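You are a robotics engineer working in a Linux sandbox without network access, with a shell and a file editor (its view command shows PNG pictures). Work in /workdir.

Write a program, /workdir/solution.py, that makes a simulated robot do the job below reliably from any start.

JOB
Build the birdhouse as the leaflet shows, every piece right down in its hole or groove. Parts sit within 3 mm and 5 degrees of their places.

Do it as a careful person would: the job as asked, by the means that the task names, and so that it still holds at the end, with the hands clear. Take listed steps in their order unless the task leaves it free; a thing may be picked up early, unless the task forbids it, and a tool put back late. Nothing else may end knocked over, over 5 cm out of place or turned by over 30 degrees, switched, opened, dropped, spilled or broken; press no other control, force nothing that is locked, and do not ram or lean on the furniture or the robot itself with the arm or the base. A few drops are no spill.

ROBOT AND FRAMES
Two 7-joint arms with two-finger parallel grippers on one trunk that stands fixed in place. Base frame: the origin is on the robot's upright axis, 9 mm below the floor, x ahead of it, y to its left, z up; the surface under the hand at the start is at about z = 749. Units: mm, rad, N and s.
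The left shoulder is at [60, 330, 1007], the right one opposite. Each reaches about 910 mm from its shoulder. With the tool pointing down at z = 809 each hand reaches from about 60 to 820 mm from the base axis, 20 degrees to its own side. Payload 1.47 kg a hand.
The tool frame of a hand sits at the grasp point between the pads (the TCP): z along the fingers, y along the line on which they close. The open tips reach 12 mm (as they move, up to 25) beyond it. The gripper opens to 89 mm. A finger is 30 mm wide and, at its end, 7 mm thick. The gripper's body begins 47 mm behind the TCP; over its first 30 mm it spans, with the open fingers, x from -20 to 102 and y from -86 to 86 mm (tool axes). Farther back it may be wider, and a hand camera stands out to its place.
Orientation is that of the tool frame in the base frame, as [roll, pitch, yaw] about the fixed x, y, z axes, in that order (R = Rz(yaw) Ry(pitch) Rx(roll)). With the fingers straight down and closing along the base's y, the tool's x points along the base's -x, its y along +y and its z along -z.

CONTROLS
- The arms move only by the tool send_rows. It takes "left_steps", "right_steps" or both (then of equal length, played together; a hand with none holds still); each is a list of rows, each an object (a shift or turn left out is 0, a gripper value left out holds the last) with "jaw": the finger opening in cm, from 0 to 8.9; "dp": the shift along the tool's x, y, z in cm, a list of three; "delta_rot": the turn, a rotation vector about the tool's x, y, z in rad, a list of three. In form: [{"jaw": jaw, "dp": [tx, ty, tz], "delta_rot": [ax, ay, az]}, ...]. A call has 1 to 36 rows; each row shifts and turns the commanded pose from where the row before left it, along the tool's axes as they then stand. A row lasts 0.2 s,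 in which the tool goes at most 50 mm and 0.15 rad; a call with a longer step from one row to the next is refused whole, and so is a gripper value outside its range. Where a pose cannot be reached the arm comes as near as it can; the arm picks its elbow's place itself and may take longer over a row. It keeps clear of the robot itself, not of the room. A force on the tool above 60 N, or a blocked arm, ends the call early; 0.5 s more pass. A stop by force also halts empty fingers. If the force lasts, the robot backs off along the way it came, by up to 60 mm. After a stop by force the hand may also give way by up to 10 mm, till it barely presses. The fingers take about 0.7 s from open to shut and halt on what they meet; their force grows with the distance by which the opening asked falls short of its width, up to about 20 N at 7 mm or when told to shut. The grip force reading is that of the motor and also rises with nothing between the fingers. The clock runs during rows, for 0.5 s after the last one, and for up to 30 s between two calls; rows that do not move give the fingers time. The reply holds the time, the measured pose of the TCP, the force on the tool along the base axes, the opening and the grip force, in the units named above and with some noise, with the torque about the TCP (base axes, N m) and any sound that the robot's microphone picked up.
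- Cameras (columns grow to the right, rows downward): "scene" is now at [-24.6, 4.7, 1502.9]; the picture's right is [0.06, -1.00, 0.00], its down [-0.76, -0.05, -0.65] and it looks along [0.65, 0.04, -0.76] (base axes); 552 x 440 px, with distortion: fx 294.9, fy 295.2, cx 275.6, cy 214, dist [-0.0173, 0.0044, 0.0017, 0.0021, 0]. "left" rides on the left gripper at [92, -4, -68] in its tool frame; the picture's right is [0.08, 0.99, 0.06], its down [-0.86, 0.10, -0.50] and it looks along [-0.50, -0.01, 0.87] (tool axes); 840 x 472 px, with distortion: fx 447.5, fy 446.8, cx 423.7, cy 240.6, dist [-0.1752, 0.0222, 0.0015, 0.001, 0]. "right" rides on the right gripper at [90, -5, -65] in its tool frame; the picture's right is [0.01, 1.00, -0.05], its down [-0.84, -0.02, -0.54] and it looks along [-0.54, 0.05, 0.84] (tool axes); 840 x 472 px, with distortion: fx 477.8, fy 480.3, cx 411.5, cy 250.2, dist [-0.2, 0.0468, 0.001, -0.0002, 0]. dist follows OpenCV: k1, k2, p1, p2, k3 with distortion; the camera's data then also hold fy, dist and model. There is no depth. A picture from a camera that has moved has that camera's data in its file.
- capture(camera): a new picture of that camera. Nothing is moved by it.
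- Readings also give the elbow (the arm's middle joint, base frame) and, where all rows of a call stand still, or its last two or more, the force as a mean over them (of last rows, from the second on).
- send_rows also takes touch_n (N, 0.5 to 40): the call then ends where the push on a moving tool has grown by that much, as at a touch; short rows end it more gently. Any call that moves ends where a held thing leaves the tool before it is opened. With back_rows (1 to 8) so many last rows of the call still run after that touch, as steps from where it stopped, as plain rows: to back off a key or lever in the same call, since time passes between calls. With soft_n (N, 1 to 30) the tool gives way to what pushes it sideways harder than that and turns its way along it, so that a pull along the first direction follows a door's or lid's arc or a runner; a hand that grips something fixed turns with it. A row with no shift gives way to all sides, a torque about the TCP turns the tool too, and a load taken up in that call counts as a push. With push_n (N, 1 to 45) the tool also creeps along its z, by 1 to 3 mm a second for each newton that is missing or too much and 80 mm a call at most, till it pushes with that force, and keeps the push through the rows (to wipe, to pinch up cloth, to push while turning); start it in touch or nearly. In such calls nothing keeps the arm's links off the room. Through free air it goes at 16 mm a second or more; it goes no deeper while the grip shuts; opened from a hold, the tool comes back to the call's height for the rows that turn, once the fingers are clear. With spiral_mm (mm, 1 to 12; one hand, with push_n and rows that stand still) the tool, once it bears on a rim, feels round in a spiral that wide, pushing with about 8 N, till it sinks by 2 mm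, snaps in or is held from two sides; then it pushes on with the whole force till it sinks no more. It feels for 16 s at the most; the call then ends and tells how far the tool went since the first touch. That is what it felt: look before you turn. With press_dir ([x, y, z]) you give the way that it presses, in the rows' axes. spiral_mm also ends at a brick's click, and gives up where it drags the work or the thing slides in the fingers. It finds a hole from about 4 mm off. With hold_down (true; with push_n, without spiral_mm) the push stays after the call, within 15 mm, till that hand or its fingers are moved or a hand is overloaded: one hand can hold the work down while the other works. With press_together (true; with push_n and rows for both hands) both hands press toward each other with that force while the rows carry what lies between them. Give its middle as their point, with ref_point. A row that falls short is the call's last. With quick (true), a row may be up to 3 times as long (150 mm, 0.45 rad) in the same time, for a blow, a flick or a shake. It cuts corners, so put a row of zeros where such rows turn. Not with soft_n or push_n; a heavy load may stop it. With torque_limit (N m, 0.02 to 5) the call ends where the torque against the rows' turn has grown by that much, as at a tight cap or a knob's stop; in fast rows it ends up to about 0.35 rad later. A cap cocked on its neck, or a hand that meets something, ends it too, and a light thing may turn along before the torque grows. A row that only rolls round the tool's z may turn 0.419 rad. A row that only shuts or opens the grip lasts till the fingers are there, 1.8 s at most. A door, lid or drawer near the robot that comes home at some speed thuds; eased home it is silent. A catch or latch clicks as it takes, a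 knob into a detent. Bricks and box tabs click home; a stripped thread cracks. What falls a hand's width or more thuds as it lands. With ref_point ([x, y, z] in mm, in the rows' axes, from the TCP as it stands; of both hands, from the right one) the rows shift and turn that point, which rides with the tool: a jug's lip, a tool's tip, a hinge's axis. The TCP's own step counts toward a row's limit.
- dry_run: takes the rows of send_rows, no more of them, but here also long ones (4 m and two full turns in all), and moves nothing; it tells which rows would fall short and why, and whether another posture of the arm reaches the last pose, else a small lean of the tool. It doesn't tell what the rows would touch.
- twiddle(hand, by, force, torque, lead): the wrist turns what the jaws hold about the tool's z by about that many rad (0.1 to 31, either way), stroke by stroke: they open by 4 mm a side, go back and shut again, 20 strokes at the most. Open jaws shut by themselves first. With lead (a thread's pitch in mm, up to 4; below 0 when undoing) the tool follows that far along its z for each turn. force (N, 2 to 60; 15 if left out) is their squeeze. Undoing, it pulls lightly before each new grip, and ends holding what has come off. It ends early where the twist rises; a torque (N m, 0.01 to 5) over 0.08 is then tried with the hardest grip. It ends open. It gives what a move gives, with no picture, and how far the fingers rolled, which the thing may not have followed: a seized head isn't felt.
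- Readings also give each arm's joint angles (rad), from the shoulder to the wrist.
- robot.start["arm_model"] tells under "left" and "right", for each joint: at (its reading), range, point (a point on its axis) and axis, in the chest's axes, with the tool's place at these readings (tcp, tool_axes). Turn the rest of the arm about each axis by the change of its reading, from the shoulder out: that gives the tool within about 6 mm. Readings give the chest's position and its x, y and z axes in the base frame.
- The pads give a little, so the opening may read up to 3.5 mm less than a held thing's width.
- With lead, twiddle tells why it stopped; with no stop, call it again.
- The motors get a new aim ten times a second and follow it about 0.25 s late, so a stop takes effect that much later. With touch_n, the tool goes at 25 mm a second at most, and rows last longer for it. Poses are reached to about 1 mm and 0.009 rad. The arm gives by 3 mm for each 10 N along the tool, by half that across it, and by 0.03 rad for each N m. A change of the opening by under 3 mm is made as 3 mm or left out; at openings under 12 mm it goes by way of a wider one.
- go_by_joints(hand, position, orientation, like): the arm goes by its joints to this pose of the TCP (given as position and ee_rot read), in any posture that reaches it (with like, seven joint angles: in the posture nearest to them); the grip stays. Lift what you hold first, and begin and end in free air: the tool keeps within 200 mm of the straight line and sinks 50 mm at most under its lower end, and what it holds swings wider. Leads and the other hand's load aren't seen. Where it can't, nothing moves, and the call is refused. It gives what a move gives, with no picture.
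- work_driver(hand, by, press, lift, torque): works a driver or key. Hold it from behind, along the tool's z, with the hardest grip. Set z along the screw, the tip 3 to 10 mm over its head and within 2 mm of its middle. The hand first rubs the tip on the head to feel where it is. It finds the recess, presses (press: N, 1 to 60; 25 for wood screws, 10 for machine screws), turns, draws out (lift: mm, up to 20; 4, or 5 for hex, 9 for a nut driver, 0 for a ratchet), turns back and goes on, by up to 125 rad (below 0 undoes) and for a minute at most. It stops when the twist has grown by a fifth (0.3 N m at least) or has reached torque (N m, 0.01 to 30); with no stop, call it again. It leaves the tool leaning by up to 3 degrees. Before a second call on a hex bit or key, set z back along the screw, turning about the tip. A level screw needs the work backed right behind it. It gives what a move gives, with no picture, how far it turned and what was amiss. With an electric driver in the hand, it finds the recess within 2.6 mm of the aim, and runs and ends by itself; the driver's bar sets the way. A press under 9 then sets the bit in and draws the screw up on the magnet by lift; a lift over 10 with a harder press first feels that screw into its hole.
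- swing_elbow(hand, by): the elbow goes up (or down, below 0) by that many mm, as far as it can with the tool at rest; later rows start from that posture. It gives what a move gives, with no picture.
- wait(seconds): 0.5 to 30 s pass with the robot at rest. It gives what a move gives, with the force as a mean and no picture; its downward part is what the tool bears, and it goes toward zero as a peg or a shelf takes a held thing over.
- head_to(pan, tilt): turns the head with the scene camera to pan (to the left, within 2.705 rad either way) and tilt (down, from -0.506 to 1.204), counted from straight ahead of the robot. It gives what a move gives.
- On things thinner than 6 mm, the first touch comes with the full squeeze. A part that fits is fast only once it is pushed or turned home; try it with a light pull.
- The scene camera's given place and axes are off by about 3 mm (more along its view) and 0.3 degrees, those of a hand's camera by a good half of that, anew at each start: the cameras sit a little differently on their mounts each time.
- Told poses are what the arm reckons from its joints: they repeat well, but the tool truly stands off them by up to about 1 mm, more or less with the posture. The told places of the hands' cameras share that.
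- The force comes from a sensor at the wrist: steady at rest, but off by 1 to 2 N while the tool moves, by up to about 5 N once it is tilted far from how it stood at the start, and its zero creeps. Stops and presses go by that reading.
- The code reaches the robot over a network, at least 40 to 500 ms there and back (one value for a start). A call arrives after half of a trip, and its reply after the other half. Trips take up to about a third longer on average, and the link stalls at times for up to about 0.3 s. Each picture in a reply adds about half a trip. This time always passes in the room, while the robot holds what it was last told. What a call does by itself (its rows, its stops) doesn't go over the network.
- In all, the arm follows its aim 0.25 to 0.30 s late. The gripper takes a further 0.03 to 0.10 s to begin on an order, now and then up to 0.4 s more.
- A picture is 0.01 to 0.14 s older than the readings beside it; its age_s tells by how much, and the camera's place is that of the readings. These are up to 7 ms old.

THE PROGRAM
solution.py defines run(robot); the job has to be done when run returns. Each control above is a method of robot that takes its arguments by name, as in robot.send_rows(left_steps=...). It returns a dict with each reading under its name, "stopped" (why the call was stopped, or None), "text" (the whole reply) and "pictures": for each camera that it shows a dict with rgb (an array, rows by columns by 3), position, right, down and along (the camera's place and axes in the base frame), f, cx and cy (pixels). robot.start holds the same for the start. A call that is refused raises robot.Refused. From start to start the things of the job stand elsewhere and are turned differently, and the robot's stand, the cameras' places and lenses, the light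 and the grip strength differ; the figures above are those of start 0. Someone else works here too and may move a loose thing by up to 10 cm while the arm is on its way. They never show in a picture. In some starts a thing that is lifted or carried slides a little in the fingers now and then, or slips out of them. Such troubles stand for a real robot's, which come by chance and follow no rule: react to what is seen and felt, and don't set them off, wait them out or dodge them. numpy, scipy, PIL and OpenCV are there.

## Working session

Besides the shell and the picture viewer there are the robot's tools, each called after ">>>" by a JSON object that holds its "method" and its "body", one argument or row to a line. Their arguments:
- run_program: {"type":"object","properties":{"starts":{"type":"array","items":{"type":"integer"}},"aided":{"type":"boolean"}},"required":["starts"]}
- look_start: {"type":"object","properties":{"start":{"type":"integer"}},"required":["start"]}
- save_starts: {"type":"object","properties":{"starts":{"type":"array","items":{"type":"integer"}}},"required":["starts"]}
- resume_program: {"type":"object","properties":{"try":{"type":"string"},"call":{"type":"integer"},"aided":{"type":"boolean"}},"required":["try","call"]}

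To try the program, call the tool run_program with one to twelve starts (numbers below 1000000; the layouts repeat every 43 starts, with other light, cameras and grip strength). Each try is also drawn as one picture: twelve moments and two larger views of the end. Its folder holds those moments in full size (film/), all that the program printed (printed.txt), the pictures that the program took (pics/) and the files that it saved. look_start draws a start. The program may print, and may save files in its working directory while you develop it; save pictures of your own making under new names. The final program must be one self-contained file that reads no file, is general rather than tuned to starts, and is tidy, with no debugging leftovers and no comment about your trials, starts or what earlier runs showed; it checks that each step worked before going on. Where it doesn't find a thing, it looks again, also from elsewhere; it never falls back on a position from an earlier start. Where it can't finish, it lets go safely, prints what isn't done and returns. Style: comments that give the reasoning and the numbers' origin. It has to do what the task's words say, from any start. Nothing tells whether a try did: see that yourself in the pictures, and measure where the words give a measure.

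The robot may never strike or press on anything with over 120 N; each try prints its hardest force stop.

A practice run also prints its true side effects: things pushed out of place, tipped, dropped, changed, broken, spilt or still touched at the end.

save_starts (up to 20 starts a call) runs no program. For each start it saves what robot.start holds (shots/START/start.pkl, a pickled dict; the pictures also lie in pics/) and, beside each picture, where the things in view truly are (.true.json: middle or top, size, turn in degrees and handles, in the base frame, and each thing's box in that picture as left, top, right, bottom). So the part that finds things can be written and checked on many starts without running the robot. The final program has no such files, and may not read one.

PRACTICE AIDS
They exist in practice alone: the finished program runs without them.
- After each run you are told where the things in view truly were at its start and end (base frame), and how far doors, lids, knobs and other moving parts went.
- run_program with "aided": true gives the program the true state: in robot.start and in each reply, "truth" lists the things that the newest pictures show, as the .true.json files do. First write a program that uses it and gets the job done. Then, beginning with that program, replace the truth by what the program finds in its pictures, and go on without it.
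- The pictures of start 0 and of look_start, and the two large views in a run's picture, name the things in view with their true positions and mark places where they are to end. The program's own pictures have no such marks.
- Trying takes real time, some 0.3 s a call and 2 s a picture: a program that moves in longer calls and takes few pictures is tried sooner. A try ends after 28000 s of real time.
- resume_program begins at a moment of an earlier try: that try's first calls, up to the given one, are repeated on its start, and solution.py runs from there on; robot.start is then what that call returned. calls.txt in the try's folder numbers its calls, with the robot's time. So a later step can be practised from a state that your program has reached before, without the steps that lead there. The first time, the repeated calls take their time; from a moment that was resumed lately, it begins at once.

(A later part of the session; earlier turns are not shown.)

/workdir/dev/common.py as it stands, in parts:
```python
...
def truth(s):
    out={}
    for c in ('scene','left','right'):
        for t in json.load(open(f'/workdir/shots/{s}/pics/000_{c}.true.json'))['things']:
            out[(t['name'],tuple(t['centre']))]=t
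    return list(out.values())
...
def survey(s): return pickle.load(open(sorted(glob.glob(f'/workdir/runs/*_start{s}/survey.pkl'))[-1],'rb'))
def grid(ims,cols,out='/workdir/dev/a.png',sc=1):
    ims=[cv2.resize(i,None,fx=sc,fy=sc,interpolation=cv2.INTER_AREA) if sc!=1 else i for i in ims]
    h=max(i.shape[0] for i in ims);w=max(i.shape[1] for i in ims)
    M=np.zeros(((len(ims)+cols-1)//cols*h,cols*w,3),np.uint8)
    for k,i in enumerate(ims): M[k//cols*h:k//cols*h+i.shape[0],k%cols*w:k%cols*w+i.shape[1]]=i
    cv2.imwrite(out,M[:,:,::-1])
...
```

```bash
cd /workdir && ls && ls dev dev/src && cat dev/build.sh && cat dev/src/10_frames.py dev/src/20_shapes.py
```

```text
dev
pics
runs
shots
solution.py
start0
dev:
a.png
b.png
base0.py
build.sh
c.png
capm.py
col.npy
common.py
fit0.pkl
fit1.pkl
fit19.pkl
fit2.pkl
fit3.pkl
fit30.pkl
fit4.pkl
fit5.pkl
fit6.pkl
fit7.pkl
fit8.pkl
fit9.pkl
m0.png
m1.png
meas.py
mont.py
o0.txt
o1.txt
sol.py
src
t1.py
t2.py
t3.py
t4.py
t5.py
tools.py

dev/src:
10_frames.py
20_shapes.py
30_views.py
#!/bin/bash
cat /workdir/dev/src/*.py > /workdir/dev/sol.py
[ "$1" = "go" ] && cp /workdir/dev/sol.py /workdir/solution.py
[ "$1" = "dbg" ] && cat /workdir/dev/sol.py /workdir/dev/debug_tail.py > /workdir/solution.py
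exit 0
import itertools
from functools import lru_cache

import cv2
import numpy as np
from scipy.spatial.transform import Rotation

cv2.setNumThreads(1)

# ----------------------------------------------------------------------------------------------
# Poses: 4 x 4 matrices in the base frame, mm and rad
# ----------------------------------------------------------------------------------------------

X, Y, Z = np.eye(3)


def rot(vector):
    return cv2.Rodrigues(np.asarray(vector, float))[0]


def rotvec(R):
    return Rotation.from_matrix(R[:3, :3]).as_rotvec()


def pose(p=(0, 0, 0), R=None):
    T = np.eye(4)
    T[:3, 3] = p
    if R is not None:
        T[:3, :3] = R
    return T


def level(x, y, z, yaw=0.0):
    return pose((x, y, z), rot(yaw * Z))


def inv(T):
    return pose(-T[:3, :3].T @ T[:3, 3], T[:3, :3].T)


def apply(T, points):
    return np.asarray(points, float) @ T[:3, :3].T + T[:3, 3]


def shifted(T, by):
    return pose(T[:3, 3] + by, T[:3, :3])


def norm(v):
    return np.linalg.norm(v, axis=-1)


def unit(v):
    return v / np.maximum(norm(v), 1e-9)[..., None]


def wrap(angle):
    return (angle + np.pi) % (2 * np.pi) - np.pi


def azimuth(v):
    return np.arctan2(v[1], v[0])


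def tilt_of(T):
    return np.arccos(np.clip(T[2, 2], -1, 1))


# ----------------------------------------------------------------------------------------------
# Shapes: unions of convex prisms, with flat marks for holes and windows
# ----------------------------------------------------------------------------------------------

TABLE, WOOD, PINE, WHITE, CREAM, PINK, MINT, BLUE, YELLOW, RED, DARK = range(11)


def rectangle(width, depth, x=0.0, y=0.0):
    return np.array([(-1, -1), (1, -1), (1, 1), (-1, 1)]) * (width / 2, depth / 2) + (x, y)


def circle(diameter, x=0.0, y=0.0):
    """A 20-gon whose sides are on average as far out as the circle."""
    a = np.arange(20) * np.pi / 10
    return 0.504 * diameter * np.stack([np.cos(a), np.sin(a)], 1) + (x, y)


def in_plane(outline, at, axis=2):
    return np.insert(np.asarray(outline, float), axis, at, axis=1)


class Prism:
    """A convex outline drawn out along one axis."""

    def __init__(self, outline, low, high, colour=DARK, axis=2):
        a, b = in_plane(outline, low, axis), in_plane(outline, high, axis)
        n = len(a)
        self.colour = colour
        self.corners = np.vstack([a, b])
        self.faces = [np.array([a[i - 1], a[i], b[i], b[i - 1]]) for i in range(n)] + [a, b]
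        first = np.array([f[:3] for f in self.faces])
        normals = unit(np.cross(first[:, 1] - first[:, 0], first[:, 2] - first[:, 1]))
        outward = ((first[:, 0] - self.corners.mean(0)) * normals).sum(1)
        self.normals = m = normals * np.sign(outward)[:, None]
        self.offsets = (m * first[:, 0]).sum(1)
        self.edges = []
        for i in range(n):
            self.edges += [(a[i - 1], a[i], m[i], m[n]), (b[i - 1], b[i], m[i], m[n + 1]),
                           (a[i], b[i], m[i], m[(i + 1) % n])]


def box(width, depth, low, high, colour=DARK, x=0.0, y=0.0):
    return Prism(rectangle(width, depth, x, y), low, high, colour)


class Mark:
    """A hole's mouth or a painted patch on a face that looks along +-axis."""

    def __init__(self, outline, at, colour=DARK, axis=2, side=1):
        self.corners = in_plane(outline, at, axis)
        self.normal = side * np.eye(3)[axis]
        self.colour = colour
        self.slab = Prism(outline, at - 0.1, at + 0.1, colour, axis)


class Shape:
    EDGE_STEP = 1.0  # mm between the samples along an edge

    def __init__(self, prisms, marks=(), turns=1):
        self.prisms, self.marks = prisms, marks
        self.turns = turns  # so many turns about z look alike
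        self.normals = np.vstack([p.normals for p in prisms])
        self.offsets = np.concatenate([p.offsets for p in prisms])
        self.starts = np.cumsum([0] + [len(p.offsets) for p in prisms[:-1]])
        self.corners = np.vstack([p.corners for p in prisms])
        self.low, self.high = self.corners.min(0), self.corners.max(0)
        self.middle = (self.low + self.high) / 2
        self.radius = norm(self.corners - self.middle).max()

    def distance(self, points):
        """A lower bound of the distance to the surface; below 0 inside."""
        beyond = points @ self.normals.T - self.offsets
        return np.maximum.reduceat(beyond, self.starts, axis=1).min(1)

    def blocks(self, eye, points, grow):
        """Which lines of sight from eye to the points pass through the shape, grown a little."""
        along = (points - eye) @ self.normals.T
        along[np.abs(along) < 1e-9] = 1e-9
        t = (self.offsets + grow - self.normals @ eye) / along
        enter = np.maximum.reduceat(np.where(along < 0, t, 0), self.starts, axis=1)
        leave = np.minimum.reduceat(np.where(along > 0, t, 1), self.starts, axis=1)
        return (np.maximum(enter, 0) < np.minimum(leave, 1)).any(1)

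    @lru_cache(None)
    def edge_samples(self):
        """Points on the outer edges: place, direction and the normals of the two faces."""
        lines = [e for p in self.prisms for e in p.edges]
        lines += [(m.corners[i - 1], m.corners[i], m.normal, m.normal)
                  for m in self.marks for i in range(len(m.corners))]
        rows = []
        for a, b, n1, n2 in lines:
            count = max(1, round(norm(b - a) / self.EDGE_STEP))
            points = a + np.outer((np.arange(count) + 0.5) / count, b - a)
            rows.append(np.hstack([points, np.tile(np.r_[unit(b - a), n1, n2], (count, 1))]))
        p, d, n1, n2 = np.split(np.vstack(rows), 4, axis=1)
        # Where another prism adjoins either face, this is a seam and not an edge.
        keep = norm(n1 - n2) < 1e-6
        keep |= ((self.distance(p + 0.3 * n1 - 0.1 * n2) > 0)
                 & (self.distance(p + 0.3 * n2 - 0.1 * n1) > 0))
        return p[keep], d[keep], n1[keep], n2[keep]

    @lru_cache(None)
    def surface_samples(self, count):
        """About count points spread over the outside: place, normal, colour, area of each."""
        fans = [(f[0], f[i - 1], f[i], n, p.colour) for p in self.prisms
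                for f, n in zip(p.faces, p.normals) for i in range(2, len(f))]
        a, b, c, normals, colours = (np.array(column) for column in zip(*fans))
        areas = np.cumsum(norm(np.cross(b - a, c - a)) / 2)
        k = np.arange(count) + 0.5
        i = np.searchsorted(areas, k / count * areas[-1])
        uv = np.outer(k, (0.754878, 0.569840)) % 1  # the evenly spread R2 sequence
        uv = np.where(uv.sum(1, keepdims=True) > 1, 1 - uv, uv)
        points = a[i] + uv[:, :1] * (b - a)[i] + uv[:, 1:] * (c - a)[i]
        normals, colours = normals[i], colours[i]
        for m in self.marks:
            colours[(points @ m.slab.normals.T < m.slab.offsets).all(1)] = m.colour
        keep = self.distance(points + 0.2 * normals) > 0
        return points[keep], normals[keep], colours[keep], areas[-1] / count


# The kit at scale 1, as measured in rectified close-ups; all pieces share one scale, which is
# measured at each start. Each piece's origin is the middle of its foot. The floor's y axis
# points to the back of the house.
FLOOR_TOP, RACK_TOP, HOLE_DEPTH = 22, 24, 14
HOUSE_Y, POST_AT = 26, 55
POST_HOLES = [(i * POST_AT, HOUSE_Y + j * POST_AT) for j in (1, -1) for i in (1, -1)]
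PERCH_HOLE = (0, -62)
FENCE_SLOTS = [(50, -87), (-50, -87)]
RACK_POSTS = [(x, 45) for x in (-99, -33, 33, 99)]
RACK_FENCES = [(-90, -40), (90, -40)]
RACK_PERCH, RACK_CHIMNEY = (-24, -40), (26, -40)
RACK_WALLS = [(x, y) for x in (-64, 64) for y in (-45, 45)]
QUARTERS = list(itertools.product((1, -1), repeat=2))


def wall_shape(colour, patches):
    marks = [Mark(outline, 3 * side, paint, 1, side) for outline, paint in patches
             for side in (1, -1)]
    return Shape([box(95, 6, 0, 98, colour)], marks, 2)


def fence_shape():
    picket = np.array([(-6, 18), (6, 18), (6, 47), (0, 53), (-6, 47)])
    pickets = [Prism(picket + (x, 0), -4, 4, WHITE, 1) for x in (-24, -8, 8, 24)]
    return Shape([box(60, 8, 0, 18, WHITE), box(56, 4, 33, 39, WHITE)] + pickets, turns=2)


def roof_shape():
    slope = np.array([(80, 0), (80, 9), (10.5, 65), (5, 60)])
    gable = [(-70, 0), (70, 0), (70, 8), (5, 59), (-5, 59), (-70, 8)]
    return Shape([box(22, 166, 61, 88, BLUE), Prism(slope, -83, 83, BLUE, 1),
                  Prism(slope * (-1, 1), -83, 83, BLUE, 1), Prism(gable, -72, 72, CREAM, 1)],
                 [Mark(rectangle(11, 11), 88)], 2)


SHAPES = {
    "floor": Shape(
        [box(190, 208, 0, FLOOR_TOP, WOOD)],
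        [Mark(rectangle(15, 15, *at), FLOOR_TOP) for at in POST_HOLES]
        + [Mark(rectangle(61, 9, *at), FLOOR_TOP) for at in FENCE_SLOTS]
        + [Mark(circle(11, *PERCH_HOLE), FLOOR_TOP)]),
    "post rack": Shape(
        [box(260, 136, 0, RACK_TOP, WOOD)],
        [Mark(circle(10, *RACK_PERCH), RACK_TOP),
         Mark(rectangle(10, 10, *RACK_CHIMNEY), RACK_TOP)]),
    "wall rack": Shape([box(250, 120, 0, RACK_TOP, WOOD)], turns=2),
    "post": Shape(
        [box(14, 14, 0, 113, WHITE), Prism(circle(8), 113, 120.4, PINE)]
        + [box(8.4, 8.4, 13, 113, WHITE, 7.8 * i, 7.8 * j) for i, j in QUARTERS], turns=4),
    "plain wall": wall_shape(MINT, []),
    "window wall": wall_shape(CREAM, [(rectangle(57, 39, 0, 57), BLUE)]),
    "door wall": wall_shape(PINK, [(circle(32, 0, 62), DARK)]),
    "perch": Shape([Prism(circle(9), 0, 44, PINE), Prism(circle(28), 44, 56, YELLOW)], turns=24),
    "fence": fence_shape(),
    "ceiling": Shape(
        [box(140, 140, 0, 9, PINE), box(29.5, 29.5, 9, 33, PINE)],
        [Mark(circle(10, i * POST_AT, j * POST_AT), 9) for i, j in QUARTERS], 4),
    "roof": roof_shape(),
    "chimney": Shape(
        [box(10, 10, 0, 12, PINE), box(22, 22, 12, 41, RED), box(25.7, 25.7, 41, 45, RED)],
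        [Mark(circle(12), 45)], 4),
}


class Thing:
    """A shape at a pose and a scale."""

    def __init__(self, kind, T, scale=1.0, shape=None):
        self.kind, self.T, self.scale = kind, T, scale
        self.shape = shape or SHAPES[kind]

    def at(self, T):
        return Thing(self.kind, T, self.scale, self.shape)

    def world(self, points):
        return apply(self.T, self.scale * np.asarray(points))

    def local(self, points):
        return (points - self.T[:3, 3]) @ self.T[:3, :3] / self.scale

    def seat(self, x, y, z, yaw=0.0):
        return self.T @ level(*self.scale * np.array([x, y, z]), yaw)

    def distance(self, points):
        return self.scale * self.shape.distance(self.local(points))

    @property
    def middle(self):
        return self.world(self.shape.middle)

    @property
    def radius(self):
        return self.scale * self.shape.radius

    @property
    def corners(self):
        return self.world(self.shape.corners)


def finger_reach(opening):
    """How far the tips stand beyond the TCP: they swing on 55 mm links (12 open, 25 at most)."""
    return np.sqrt(55 ** 2 - (opening / 2 - 9) ** 2) - 30


@lru_cache(None)
def hand_shape(opening):
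    """The gripper in its tool frame, as outlined in the other hand's pictures."""
    g, tip = opening / 2, finger_reach(opening)
    prisms = [Prism([(-21, -47), (21, -47), (38, -150), (-38, -150)], -52, 52, axis=1)]
    knuckle = np.array([(g + 3, tip - 38), (g + 18, tip - 38), (min(g + 50, 86), tip - 66),
                        (min(g + 50, 86), tip - 85), (40, -95), (5, -47)])
    for side in (1, -1):
        prisms += [box(31, 6.5, tip - 42, tip, y=side * (g + 3.25)),
                   box(17, 13, tip - 42, tip - 5, y=side * (g + 6.5)),
                   Prism(knuckle * (side, 1), -15, 15, axis=0)]
    return Shape(prisms)
```

```bash
cd /workdir && cat dev/src/30_views.py dev/tools.py dev/common.py
```

```text
# ----------------------------------------------------------------------------------------------
# Pictures, and the fit of shapes to their edges
# ----------------------------------------------------------------------------------------------


def hidden(eye, points, things, owner=None):
    """Which points can't be seen from eye. Things other than the owner count 0.6 mm larger."""
    out = np.zeros(len(points), bool)
    rays = unit(points - eye)
    for thing in things:
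        to = thing.middle - eye
        near = ~out & (to @ to - np.maximum(rays @ to, 0) ** 2 < (thing.radius + 1) ** 2)
        if near.any():
            grow = -0.1 if thing is owner else 1.5 if thing.kind == "hand" else 0.6
            out[near] = thing.shape.blocks(thing.local(eye), thing.local(points[near]), grow)
    return out


class View:
    """A picture, undistorted; T is the camera's pose (x right, y down, z along the view)."""

    def __init__(self, picture, camera, correction, tool=None, hands=()):
        self.camera, self.tool, self.hands = camera, tool, list(hands)
        axes = np.array([picture["right"], picture["down"], picture["along"]]).T
        self.told = pose(picture["position"], Rotation.from_matrix(axes).as_matrix())
        self.T = self.told @ correction
        self.f = float(picture["f"])
        height, width = picture["rgb"].shape[:2]
        lens = np.array([[self.f, 0, picture["cx"]], [0, picture.get("fy", self.f), picture["cy"]],
                         [0, 0, 1]])
        self.size = np.array([int(1.2 * width), int(1.12 * height)])  # room for the barrel
        self.centre = np.round(self.size / 2) + lens[:2, 2] % 1
        ideal = np.array([[self.f, 0, self.centre[0]], [0, self.f, self.centre[1]], [0, 0, 1]])
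        u, v = cv2.initUndistortRectifyMap(lens, np.array(picture.get("dist", np.zeros(5)), float),
                                           None, ideal, tuple(self.size), cv2.CV_32FC1)
        self.valid = (u > 2) & (v > 2) & (u < width - 3) & (v < height - 3)
        self.rgb = cv2.remap(cv2.GaussianBlur(picture["rgb"].astype(np.float32), (0, 0), 0.6),
                             u, v, cv2.INTER_CUBIC, borderMode=cv2.BORDER_REPLICATE)
        self.colours = None

    @property
    def eye(self):
        return self.T[:3, 3]

    def project(self, points):
        c = (points - self.eye) @ self.T[:3, :3]
        depth = np.maximum(c[..., 2], 1.0)
        return self.f * c[..., :2] / depth[..., None] + self.centre, depth

    def shows(self, pixels):
        u, v = np.moveaxis(np.clip(np.round(pixels), 0, self.size - 1).astype(int), -1, 0)
        return self.valid[v, u] & (pixels > 2).all(-1) & (pixels < self.size - 3).all(-1)

    def sample(self, pixels):
        flat = pixels.reshape(len(pixels), -1, 2).astype(np.float32)
        out = cv2.remap(self.rgb, flat, None, cv2.INTER_LINEAR, borderMode=cv2.BORDER_REPLICATE)
        return out.reshape(pixels.shape[:-1] + (3,))


def visible_edges(thing, eye, others, step):
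    """Samples of the edges that face the eye, about step rad apart: place, direction, weight."""
    p, d, n1, n2 = thing.shape.edge_samples()
    to_eye = thing.local(eye) - p
    far = norm(to_eye)
    c1, c2, lengthwise = ((v * to_eye).sum(1) / far for v in (n1, n2, d))
    bend = (n1 * n2).sum(1)
    outline = c1 * c2 < 0
    # A crease is fainter than an outline, merges with it on a face seen edge-on, and doesn't
    # exist between the facets of a round thing.
    crease = np.select([bend > 0.9999, bend < 0.9], [1.0, 0.5], 0.0)
    weight = np.where(outline, 1.0, crease * np.clip(np.minimum(c1, c2) / 0.15 - 0.5, 0, 1))
    share = Shape.EDGE_STEP * np.sqrt(np.maximum(1 - lengthwise ** 2, 0)) / far / step
    keep = (weight > 0) & (np.arange(len(p)) * 0.618034 % 1 < share)
    points = thing.world(p[keep])
    seen = ~hidden(eye, points, [thing] + [o for o in others if o is not thing], thing)
    return points[seen], d[keep][seen] @ thing.T[:3, :3].T, weight[keep][seen]


class Edges:
    """For each visible edge sample of a thing, the picture's edges within reach pixels of it."""

    CANDIDATES = 6

    def __init__(self, thing, view, others, reach, spacing):
        self.thing, self.view = thing, view
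        points, along, weight = visible_edges(thing, view.eye, list(others) + view.hands,
                                              spacing / view.f)
        inside = view.shows(view.project(points)[0])
        self.points, self.weight = points[inside], weight[inside]
        if not inside.any():
            return
        self.pixels, depth = view.project(self.points)
        tangent = unit(view.project(self.points + 0.1 * along[inside])[0] - self.pixels)
        normal = tangent[:, ::-1] * (1, -1)
        # Pixels along the normal for each mm that the point moves in the base frame.
        inward = -((self.pixels - view.centre) * normal).sum(1)
        self.gain = np.c_[view.f * normal, inward] / depth[:, None] @ view.T[:3, :3].T

        across = np.arange(-reach - 2, reach + 3)
        strip = view.sample(self.pixels[:, None, None] + across[:, None] * normal[:, None, None]
                            + np.array([-1.5, 0, 1.5])[:, None, None] * tangent[:, None, None])
        profile = strip.mean(1)
        slope = norm(profile[:, 2:] - profile[:, :-2]) / 2
        sideways = norm(strip[:, 2, 2:-2] - strip[:, 0, 2:-2]) / 3
        before, here, after = slope[:, :-2], slope[:, 1:-1], slope[:, 2:]
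        contrast = here / (norm(profile[:, 2:-2]) + 60)
        # Grain gives a contrast of about 0.01 a pixel, true edges 0.03 to 0.3.
        strength = contrast ** 2 / (contrast ** 2 + 0.035 ** 2)
        strength *= (here > before) & (here >= after) & (here > 1.7 * sideways)
        peak = across[2:-2] + 0.5 * (before - after) / np.minimum(before + after - 2 * here, -1e-6)
        best = np.argsort(-strength, axis=1)[:, :self.CANDIDATES]
        self.strength = np.take_along_axis(strength, best, 1)
        self.offset = np.where(self.strength > 0, np.take_along_axis(peak, best, 1), 0)

    def support(self):
        """From 0 to 1 for each sample: how well a picture edge lies right on it."""
        return (self.strength * np.exp(-0.5 * (self.offset / 1.1) ** 2)).max(1)


def measure_edges(things, views, others, reach, spacing):
    found = (Edges(t, v, others, reach, spacing) for t in things for v in views)
    return [e for e in found if len(e.points)]


def edge_support(things, views, others):
    """The share of the things' visible edges that the pictures bear out, and their amount."""
    edges = measure_edges(things, views, list(things) + list(others), 3, 3)
    total = sum(e.weight.sum() for e in edges)
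    return sum(e.weight @ e.support() for e in edges) / max(total, 1.0), total


class Freedom:
    """A correction shared by things or views, each in a frame of its own.

    spread gives the expected size of its shift (3), its turn (3) and, if there is a seventh
    value, its change of scale. The correction is kept in units of the spread."""

    def __init__(self, members, frames, spread):
        frames = frames if isinstance(frames, list) else [frames] * len(members)
        self.frames = dict(zip(members, frames))
        self.spread = np.r_[spread, np.zeros(7 - len(spread))]
        self.used = np.flatnonzero(self.spread)
        self.value = np.zeros(len(self.used))

    def jacobian(self, edges):
        for member, sign in ((edges.thing, 1), (edges.view, -1)):
            if member in self.frames:
                A = self.frames[member]
                arm = edges.points - A[:3, 3]
                J = np.c_[edges.gain @ A[:3, :3], np.cross(arm, edges.gain) @ A[:3, :3],
                          (arm * edges.gain).sum(1)]
                return sign * (J * self.spread)[:, self.used]
        return np.zeros((len(edges.points), len(self.used)))

    def move(self, step):
        self.value += step
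        d = np.zeros(7)
        d[self.used] = step * self.spread[self.used]
        for member, A in self.frames.items():
            local = inv(A) @ member.T
            if d[6]:
                local[:3, 3] *= 1 + d[6]
                member.scale *= 1 + d[6]
            member.T = A @ pose(d[:3], rot(d[3:6])) @ local
            self.frames[member] = A @ pose(d[:3])


def on_table(things, shift, turn, rise=0.0, tilt=0.0, growth=0.0):
    """The freedom of things that stand together, about the foot of the first."""
    return Freedom(things, pose(things[0].T[:3, 3]), (shift, shift, rise, tilt, tilt, turn, growth))


def arm_errors(views):
    """The told poses are off by up to 1 mm, differently in each posture of the arm."""
    return [Freedom([v], v.tool, (0.5, 0.5, 0.5, 0.001, 0.001, 0.001)) for v in views
            if v.tool is not None]


def solve_edges(edges, freedoms, reach, guesses):
    """The corrections that best lay the samples on picture edges, from several first guesses.

    Each sample is drawn softly to its candidates, within a width that shrinks to a pixel."""
    J = np.vstack([np.hstack([f.jacobian(e) for f in freedoms]) for e in edges])
    offset, strength, weight = (np.concatenate([getattr(e, name) for e in edges])
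                                for name in ("offset", "strength", "weight"))
    weight = 0.5 * weight  # neighbouring samples share their errors
    so_far = np.concatenate([f.value for f in freedoms])
    steps = np.random.default_rng(0).normal(size=(guesses, len(so_far)))
    moved = np.sqrt(((steps @ J.T) ** 2).mean(1))
    steps *= np.minimum(1, 0.6 * reach / np.maximum(moved, 1e-6))[:, None]
    steps[:3] = 0
    first_width = np.r_[reach / 3, reach / 2, 1.0, np.full(guesses, reach / 6)][:guesses]
    for progress in np.minimum(np.linspace(0, 1.3, 13), 1):
        width = (np.maximum(first_width, 1.0) ** (1 - progress) * 0.9 ** progress)[:, None]
        miss = offset - (steps @ J.T)[..., None]
        pull = strength * np.exp(-0.5 * (miss / width[..., None]) ** 2)
        total = pull.sum(2)
        trust = weight / (total + 0.2) / width
        H = np.swapaxes((trust * total)[..., None] * J, 1, 2) @ J + np.eye(len(so_far))
        g = (trust * (pull * miss).sum(2)) @ J - so_far - steps
        steps = steps + np.linalg.solve(H, g[..., None])[..., 0]
    merit = np.log(pull.max(2) + 0.2) @ weight - 0.5 * ((so_far + steps) ** 2).sum(1)
    return steps[np.argmax(merit)]


def fit(things, views, others, freedoms, reach, guesses=16):
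    """Move things and views, within their freedoms, till the edges agree (reach in pixels)."""
    others = list(things) + [o for o in others if o not in things]
    rounds = [(reach, 7, guesses)] * (reach > 5) + [(5, 4, 1), (3, 3, 1)]
    for reach, spacing, guesses in rounds:
        edges = measure_edges(things, views, others, reach, spacing)
        if not edges:
            return
        step = solve_edges(edges, freedoms, reach, guesses)
        for freedom in freedoms:
            freedom.move(step[:len(freedom.used)])
            step = step[len(freedom.used):]


import os
os.environ['OMP_NUM_THREADS']='1';os.environ['OPENBLAS_NUM_THREADS']='1'
from common import *
from sol import *
import sol,time
np.set_printoptions(suppress=True,precision=2,linewidth=200)
KIND={'pink door wall':'door wall','red chimney':'chimney','yellow perch':'perch','birdhouse floor':'floor','post block':'post rack','picket fence':'fence','green plain wall':'plain wall','cream window wall':'window wall','blue roof':'roof','wall block':'wall rack','pine ceiling board':'ceiling','grooved corner post':'post'}
def tool_of(r,h): return pose(r[h+'_position'],Rotation.from_euler('xyz',r[h+'_ee_rot']).as_matrix())
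def load_views(s):
    V=[];D=survey(s)
    for d in D:
        r=d['read'];hands=[Thing('hand',tool_of(r,h),shape=hand_shape(round(r[h+'_opening']))) for h in('left','right')]
        v=View(d['pic'],d['cam'],np.eye(4),tool_of(r,d['cam']) if d['cam']!='scene' else None,hands);v.tag=d['tag'];V.append(v)
    return V
def true_things(s):
    T={(t['name'],tuple(t['centre'])):t for t in truth(s%43)}
    try: T.update({(t['name'],tuple(t['centre'])):t for d in survey(s) for t in d['truth']})
    except IndexError: pass
    out=[]
    T=[t for t in T.values() if t["name"] in KIND]
    num=sum(np.dot(t['size'][:2],(SHAPES[KIND[t['name']]].high-SHAPES[KIND[t['name']]].low)[:2]) for t in T if 'block' not in t['name']);den=sum(((SHAPES[KIND[t['name']]].high-SHAPES[KIND[t['name']]].low)[:2]**2).sum() for t in T if 'block' not in t['name'])
    sc=num/den
    for t in T:
        th=Thing(KIND[t['name']],level(*t['centre'][:2],t['foot_top_z'][0],np.radians(t['yaw'])),sc);th.lying=t['tilt']>20;th.centre=np.array(t['centre'])
        if not any(o.kind==th.kind and norm(o.middle-th.middle)<5 for o in out): out.append(th)
    return out
def overlay(v,things,others=(),zoom=1,crop=None,pad=25):
    im=np.clip(v.rgb,0,255).astype(np.uint8)
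    E=measure_edges(things,[v],list(things)+list(others),3,3)
    x0=y0=0
    if crop is not None:
        P=np.vstack([v.project(t.corners)[0] for t in crop]);x0,y0=np.clip(P.min(0)-pad,0,v.size-20).astype(int);x1,y1=np.clip(P.max(0)+pad,20,v.size).astype(int);im=im[y0:y1,x0:x1]
        if zoom>10: zoom=min(zoom/im.shape[0],zoom/im.shape[1])
    im=cv2.resize(im,None,fx=zoom,fy=zoom,interpolation=cv2.INTER_CUBIC if zoom>1 else cv2.INTER_AREA)
    for e in E:
        for p,s in zip(e.pixels,e.support()):
            q=((p-(x0,y0)+.5)*zoom-.5).round().astype(int)
            if 0<=q[0]<im.shape[1]-1 and 0<=q[1]<im.shape[0]-1: im[q[1]:q[1]+2,q[0]:q[0]+2]=(0,255,255) if s>.4 else (255,0,255)
    return im
import json,pickle,glob,numpy as np,cv2
def truth(s):
    out={}
    for c in ('scene','left','right'):
        for t in json.load(open(f'/workdir/shots/{s}/pics/000_{c}.true.json'))['things']:
            out[(t['name'],tuple(t['centre']))]=t
    return list(out.values())
def start(s): return pickle.load(open(f'/workdir/shots/{s}/start.pkl','rb'))
def survey(s): return pickle.load(open(sorted(glob.glob(f'/workdir/runs/*_start{s}/survey.pkl'))[-1],'rb'))
def grid(ims,cols,out='/workdir/dev/a.png',sc=1):
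    ims=[cv2.resize(i,None,fx=sc,fy=sc,interpolation=cv2.INTER_AREA) if sc!=1 else i for i in ims]
    h=max(i.shape[0] for i in ims);w=max(i.shape[1] for i in ims)
    M=np.zeros(((len(ims)+cols-1)//cols*h,cols*w,3),np.uint8)
    for k,i in enumerate(ims): M[k//cols*h:k//cols*h+i.shape[0],k%cols*w:k%cols*w+i.shape[1]]=i
    cv2.imwrite(out,M[:,:,::-1])
SS=[0,1,2,3,4,5,6,7,8,9,19,30]
```

```bash
cd /workdir && cat solution.py; ls runs | head -80; cat dev/t5.py
```

```text
import numpy as np, pickle
from scipy.spatial.transform import Rotation as Rot
SH={'left':np.array([60,330,1007.]),'right':np.array([60,-330,1007.])}
def rv(v): return Rot.from_rotvec(v).as_matrix()
def pose(p,R):
    T=np.eye(4);T[:3,:3]=R;T[:3,3]=p;return T
def toolR(head,lean): return rv([0,0,head])@rv([0,-lean,0])@np.diag([1.,-1,-1])
def wrap(a): return (a+np.pi)%(2*np.pi)-np.pi
def split(h,T):
    z=T[:3,2];ax=np.cross([0,0,-1],z);n=np.linalg.norm(ax);t=ax/max(n,1e-9)*np.arctan2(n,-z[2])
    x=rv(-t)@T[:3,0];F=T[:3,3]-247*z-SH[h];az=np.arctan2(F[1],F[0])
    return t,az+wrap(np.arctan2(x[1],x[0])-az)
def run(robot):
    cmd={};pics=[]
    def go(h,T):
        A=cmd[h];t0,a0=split(h,A);t1,a1=split(h,T)
        n=int(max(1,np.ceil(np.linalg.norm(T[:3,3]-A[:3,3])/45),np.ceil((abs(a1-a0)+np.linalg.norm(t1-t0))/0.14)))
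        rows=[];P=A
        for i in range(1,n+1):
            u=i/n;Q=pose(A[:3,3]*(1-u)+T[:3,3]*u,rv(t0*(1-u)+t1*u)@toolR(a0*(1-u)+a1*u,0));D=np.linalg.inv(P)@Q;P=Q
            rows.append({'dp':list(D[:3,3]/10),'delta_rot':list(Rot.from_matrix(D[:3,:3]).as_rotvec())})
        rows.append({})
        for i in range(0,len(rows),36): r=robot.send_rows(**{h+'_steps':rows[i:i+36]})
        cmd[h]=T;e=np.array(r[h+'_position'])-T[:3,3]
        if np.linalg.norm(e)>3:
            print('short',h,T[:3,3].round(),e.round(),r['stopped']);cmd[h]=pose(r[h+'_position'],Rot.from_euler('xyz',r[h+'_ee_rot']).as_matrix())
        return r
    def cap(c,tag,r=None):
        q=robot.capture(camera=c);pics.append(dict(cam=c,tag=tag,pic=q['pictures'][c],truth=q['truth'],read={k:v for k,v in (r or {}).items() if k not in('truth','text')}))
    F=[t for t in robot.start['truth'] if t['name']=='birdhouse floor'][0]['centre']
    for h,sg in(('left',1),('right',-1)):
        T=pose([330,470*sg,1120],toolR(0,0))
        r=robot.go_by_joints(hand=h,position=list(T[:3,3]),orientation=list(Rot.from_matrix(T[:3,:3]).as_euler('xyz')),like=[-.5,-.4,0,2.1,0,1.5,0]);cmd[h]=T
    robot.head_to(pan=0,tilt=0.9)
    cap('scene','survey',r)
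    for h,sg in(('left',1),('right',-1)):
        home=cmd[h]
        for x,y,z,l in((360,380,1150,.52),(630,380,1130,.6),(590,100,1130,.6),(390,100,1150,.55)):
            cap(h,'survey',go(h,pose([x,y*sg,z],toolR(0,l))))
        az=np.arctan2(F[1]-SH[h][1],F[0]-60)
        for w,l in((0,0.15),(1.5,0),(-1.5,0),(0,0.7)):
            R=rv(np.array([np.sin(az),-np.cos(az),0])*(0.3 if w else 0))@toolR(az+w,l)
            cap(h,'calib',go(h,pose(np.array(F)-R@np.array([90-.52*300,0,-68+.854*300]),R)))
        go(h,home)
    pickle.dump(pics,open('survey.pkl','wb'))
002_start1
005_start0
006_start1
007_start1
008_start0
008_start1
008_start19
008_start2
008_start3
008_start30
008_start4
008_start5
008_start6
008_start7
008_start8
008_start9
from tools import *
A=np.load('col.npy');L=np.log(np.maximum(A[:,3:6],0)+8);F=np.c_[L[:,0]-L[:,1],L[:,1]-L[:,2],L[:,1]];cam=np.where(A[:,1]==0,0,np.where(A[:,1]<9,1,2));key=A[:,0]*3+cam
T=np.zeros_like(F)
for k in np.unique(key): T[key==k]=np.median(F[(key==k)&(A[:,2]==0)],0)
kv=A[:,0]*20+A[:,1];print('per view dev',np.std([np.median((F-T)[(kv==k)&(A[:,2]==0)],0) for k in np.unique(kv)],0).round(3),'table',T.mean(0),T.std(0))
np.set_printoptions(precision=3)
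for c in range(1,11):
    M=np.array([[*np.median(F[(key==k)&(A[:,2]==c)],0),*T[key==k][0]] for k in np.unique(key) if ((key==k)&(A[:,2]==c)).sum()>10 and k%3])
    print(c,'gain',[round(np.polyfit(M[:,3+i],M[:,i],1)[0],2).item() for i in range(3)],end=' ')
print()
for c in range(11):
    G=(F-T*((1,1,1) if c==0 else (0.8,.5,.7)))[(A[:,2]==c)&(cam>0)];m=np.median(G,0);C=np.cov(G.T)
    for it in range(15):
        d=((G-m)@np.linalg.inv(C)*(G-m)).sum(1);w=9/(6+d);m=w@G/w.sum();C=((G-m).T*w)@(G-m)/len(G)
    s=np.sqrt(np.diag(C));R=C/np.outer(s,s);print('    (%.2f, %.2f, %.2f, %.3f, %.3f, %.2f, %.2f, %.2f, %.2f),'%(*m,*s,R[0,1],R[0,2],R[1,2]))
from meas import *
ims=[]
for s in (0,4):
    D=survey(s);t=[t for d in D for t in d['truth'] if 'leaflet' in t['name']][0];k=t['size'][0]/420
    V=load_views(s);Ts,tt=pickle.load(open(f'fit{s}.pkl','rb'))
    for v,T in zip(V,Ts): v.T=T
    best=[]
    for y0 in (-97,-95,-93):
      for y1 in range(0,96,3):
       for w in (420,):
        th=Thing('leaflet',level(*t['centre'][:2],t['foot_top_z'][0],np.radians(t['yaw'])),k,Shape([Prism([(y0,1),(y1,266),(y1+1,265),(y0+1,0)],-w/2,w/2,WHITE,0)]));best.append((round(edge_support([th],V,[])[0],3),y0,y1,w))
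    print(sorted(best)[-3:])
```

View /workdir/start0/pics/000_scene.png

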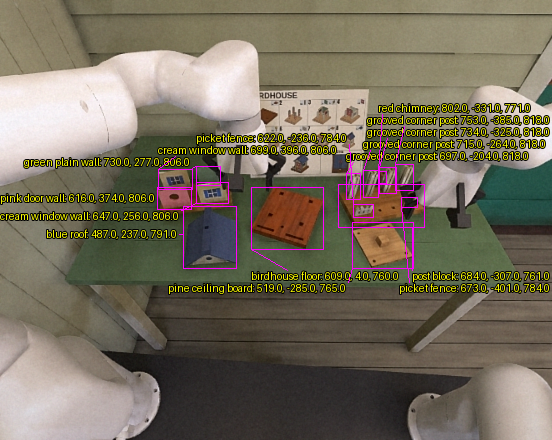

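```bash
cd /workdir/dev && python -c "
from tools import *
D=survey(2)
grid([D[i]['pic']['rgb'] for i in (0,1,2,3,4,5,9,10,11)],3,sc=0.7)
import pprint
for t in truth(2): print(t)
"
```

```text
{'name': 'birdhouse floor', 'centre': [518.0, -11.0, 749.0], 'size': [179.0, 196.0, 21.0], 'yaw': 12.0, 'tilt': 0, 'foot_top_z': [739.0, 760.0], 'box': [674, 10, 867, 252]}
{'name': 'grooved corner post', 'centre': [728.0, -169.0, 806.0], 'size': [23.0, 23.0, 114.0], 'yaw': 91.0, 'tilt': 0, 'foot_top_z': [749.0, 863.0], 'box': [580, 331, 622, 407]}
{'name': 'grooved corner post', 'centre': [730.0, -231.0, 806.0], 'size': [23.0, 23.0, 114.0], 'yaw': 91.0, 'tilt': 0, 'foot_top_z': [749.0, 863.0], 'box': [521, 333, 574, 427]}
{'name': 'grooved corner post', 'centre': [731.0, -293.0, 806.0], 'size': [23.0, 23.0, 114.0], 'yaw': 91.0, 'tilt': 0, 'foot_top_z': [749.0, 863.0], 'box': [460, 336, 499, 429]}
{'name': 'grooved corner post', 'centre': [732.0, -355.0, 806.0], 'size': [23.0, 23.0, 114.0], 'yaw': 91.0, 'tilt': 0, 'foot_top_z': [749.0, 863.0], 'box': [393, 336, 422, 430]}
{'name': 'pink door wall', 'centre': [658.0, 302.0, 795.0], 'size': [89.0, 6.0, 93.0], 'yaw': 107.0, 'tilt': 0, 'foot_top_z': [748.0, 841.0]}
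{'name': 'cream window wall', 'centre': [623.0, 417.0, 795.0], 'size': [89.0, 6.0, 93.0], 'yaw': -73.0, 'tilt': 0, 'foot_top_z': [748.0, 841.0]}
{'name': 'green plain wall', 'centre': [542.0, 393.0, 795.0], 'size': [89.0, 6.0, 93.0], 'yaw': -73.0, 'tilt': 0, 'foot_top_z': [748.0, 841.0]}
{'name': 'cream window wall', 'centre': [577.0, 277.0, 795.0], 'size': [89.0, 6.0, 93.0], 'yaw': 107.0, 'tilt': 0, 'foot_top_z': [748.0, 841.0]}
{'name': 'picket fence', 'centre': [648.0, -179.0, 773.0], 'size': [56.0, 8.0, 50.0], 'yaw': -89.0, 'tilt': 0, 'foot_top_z': [748.0, 798.0], 'box': [571, 269, 644, 301]}
{'name': 'picket fence', 'centre': [652.0, -348.0, 773.0], 'size': [56.0, 8.0, 50.0], 'yaw': 91.0, 'tilt': 0, 'foot_top_z': [748.0, 798.0], 'box': [383, 273, 451, 305]}
{'name': 'yellow perch', 'centre': [583.0, -268.0, 765.0], 'size': [26.0, 26.0, 53.0], 'yaw': 51.0, 'tilt': 0, 'foot_top_z': [739.0, 792.0], 'box': [502, 192, 538, 238]}
{'name': 'pine ceiling board', 'centre': [420.0, -232.0, 755.0], 'size': [132.0, 132.0, 31.0], 'yaw': 76.0, 'tilt': 0, 'foot_top_z': [739.0, 770.0], 'box': [463, -26, 681, 111]}
{'name': 'blue roof', 'centre': [409.0, 312.0, 780.0], 'size': [150.0, 156.0, 83.0], 'yaw': -81.0, 'tilt': 0, 'foot_top_z': [739.0, 822.0]}
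{'name': 'red chimney', 'centre': [457.0, -360.0, 760.0], 'size': [24.0, 24.0, 42.0], 'yaw': 170.0, 'tilt': 0, 'foot_top_z': [739.0, 781.0], 'box': [380, 26, 421, 70]}
{'name': 'post block', 'centre': [688.0, -263.0, 750.0], 'size': [245.0, 128.0, 23.0], 'yaw': -89.0, 'tilt': 0, 'foot_top_z': [739.0, 762.0], 'box': [373, 236, 646, 362]}
```

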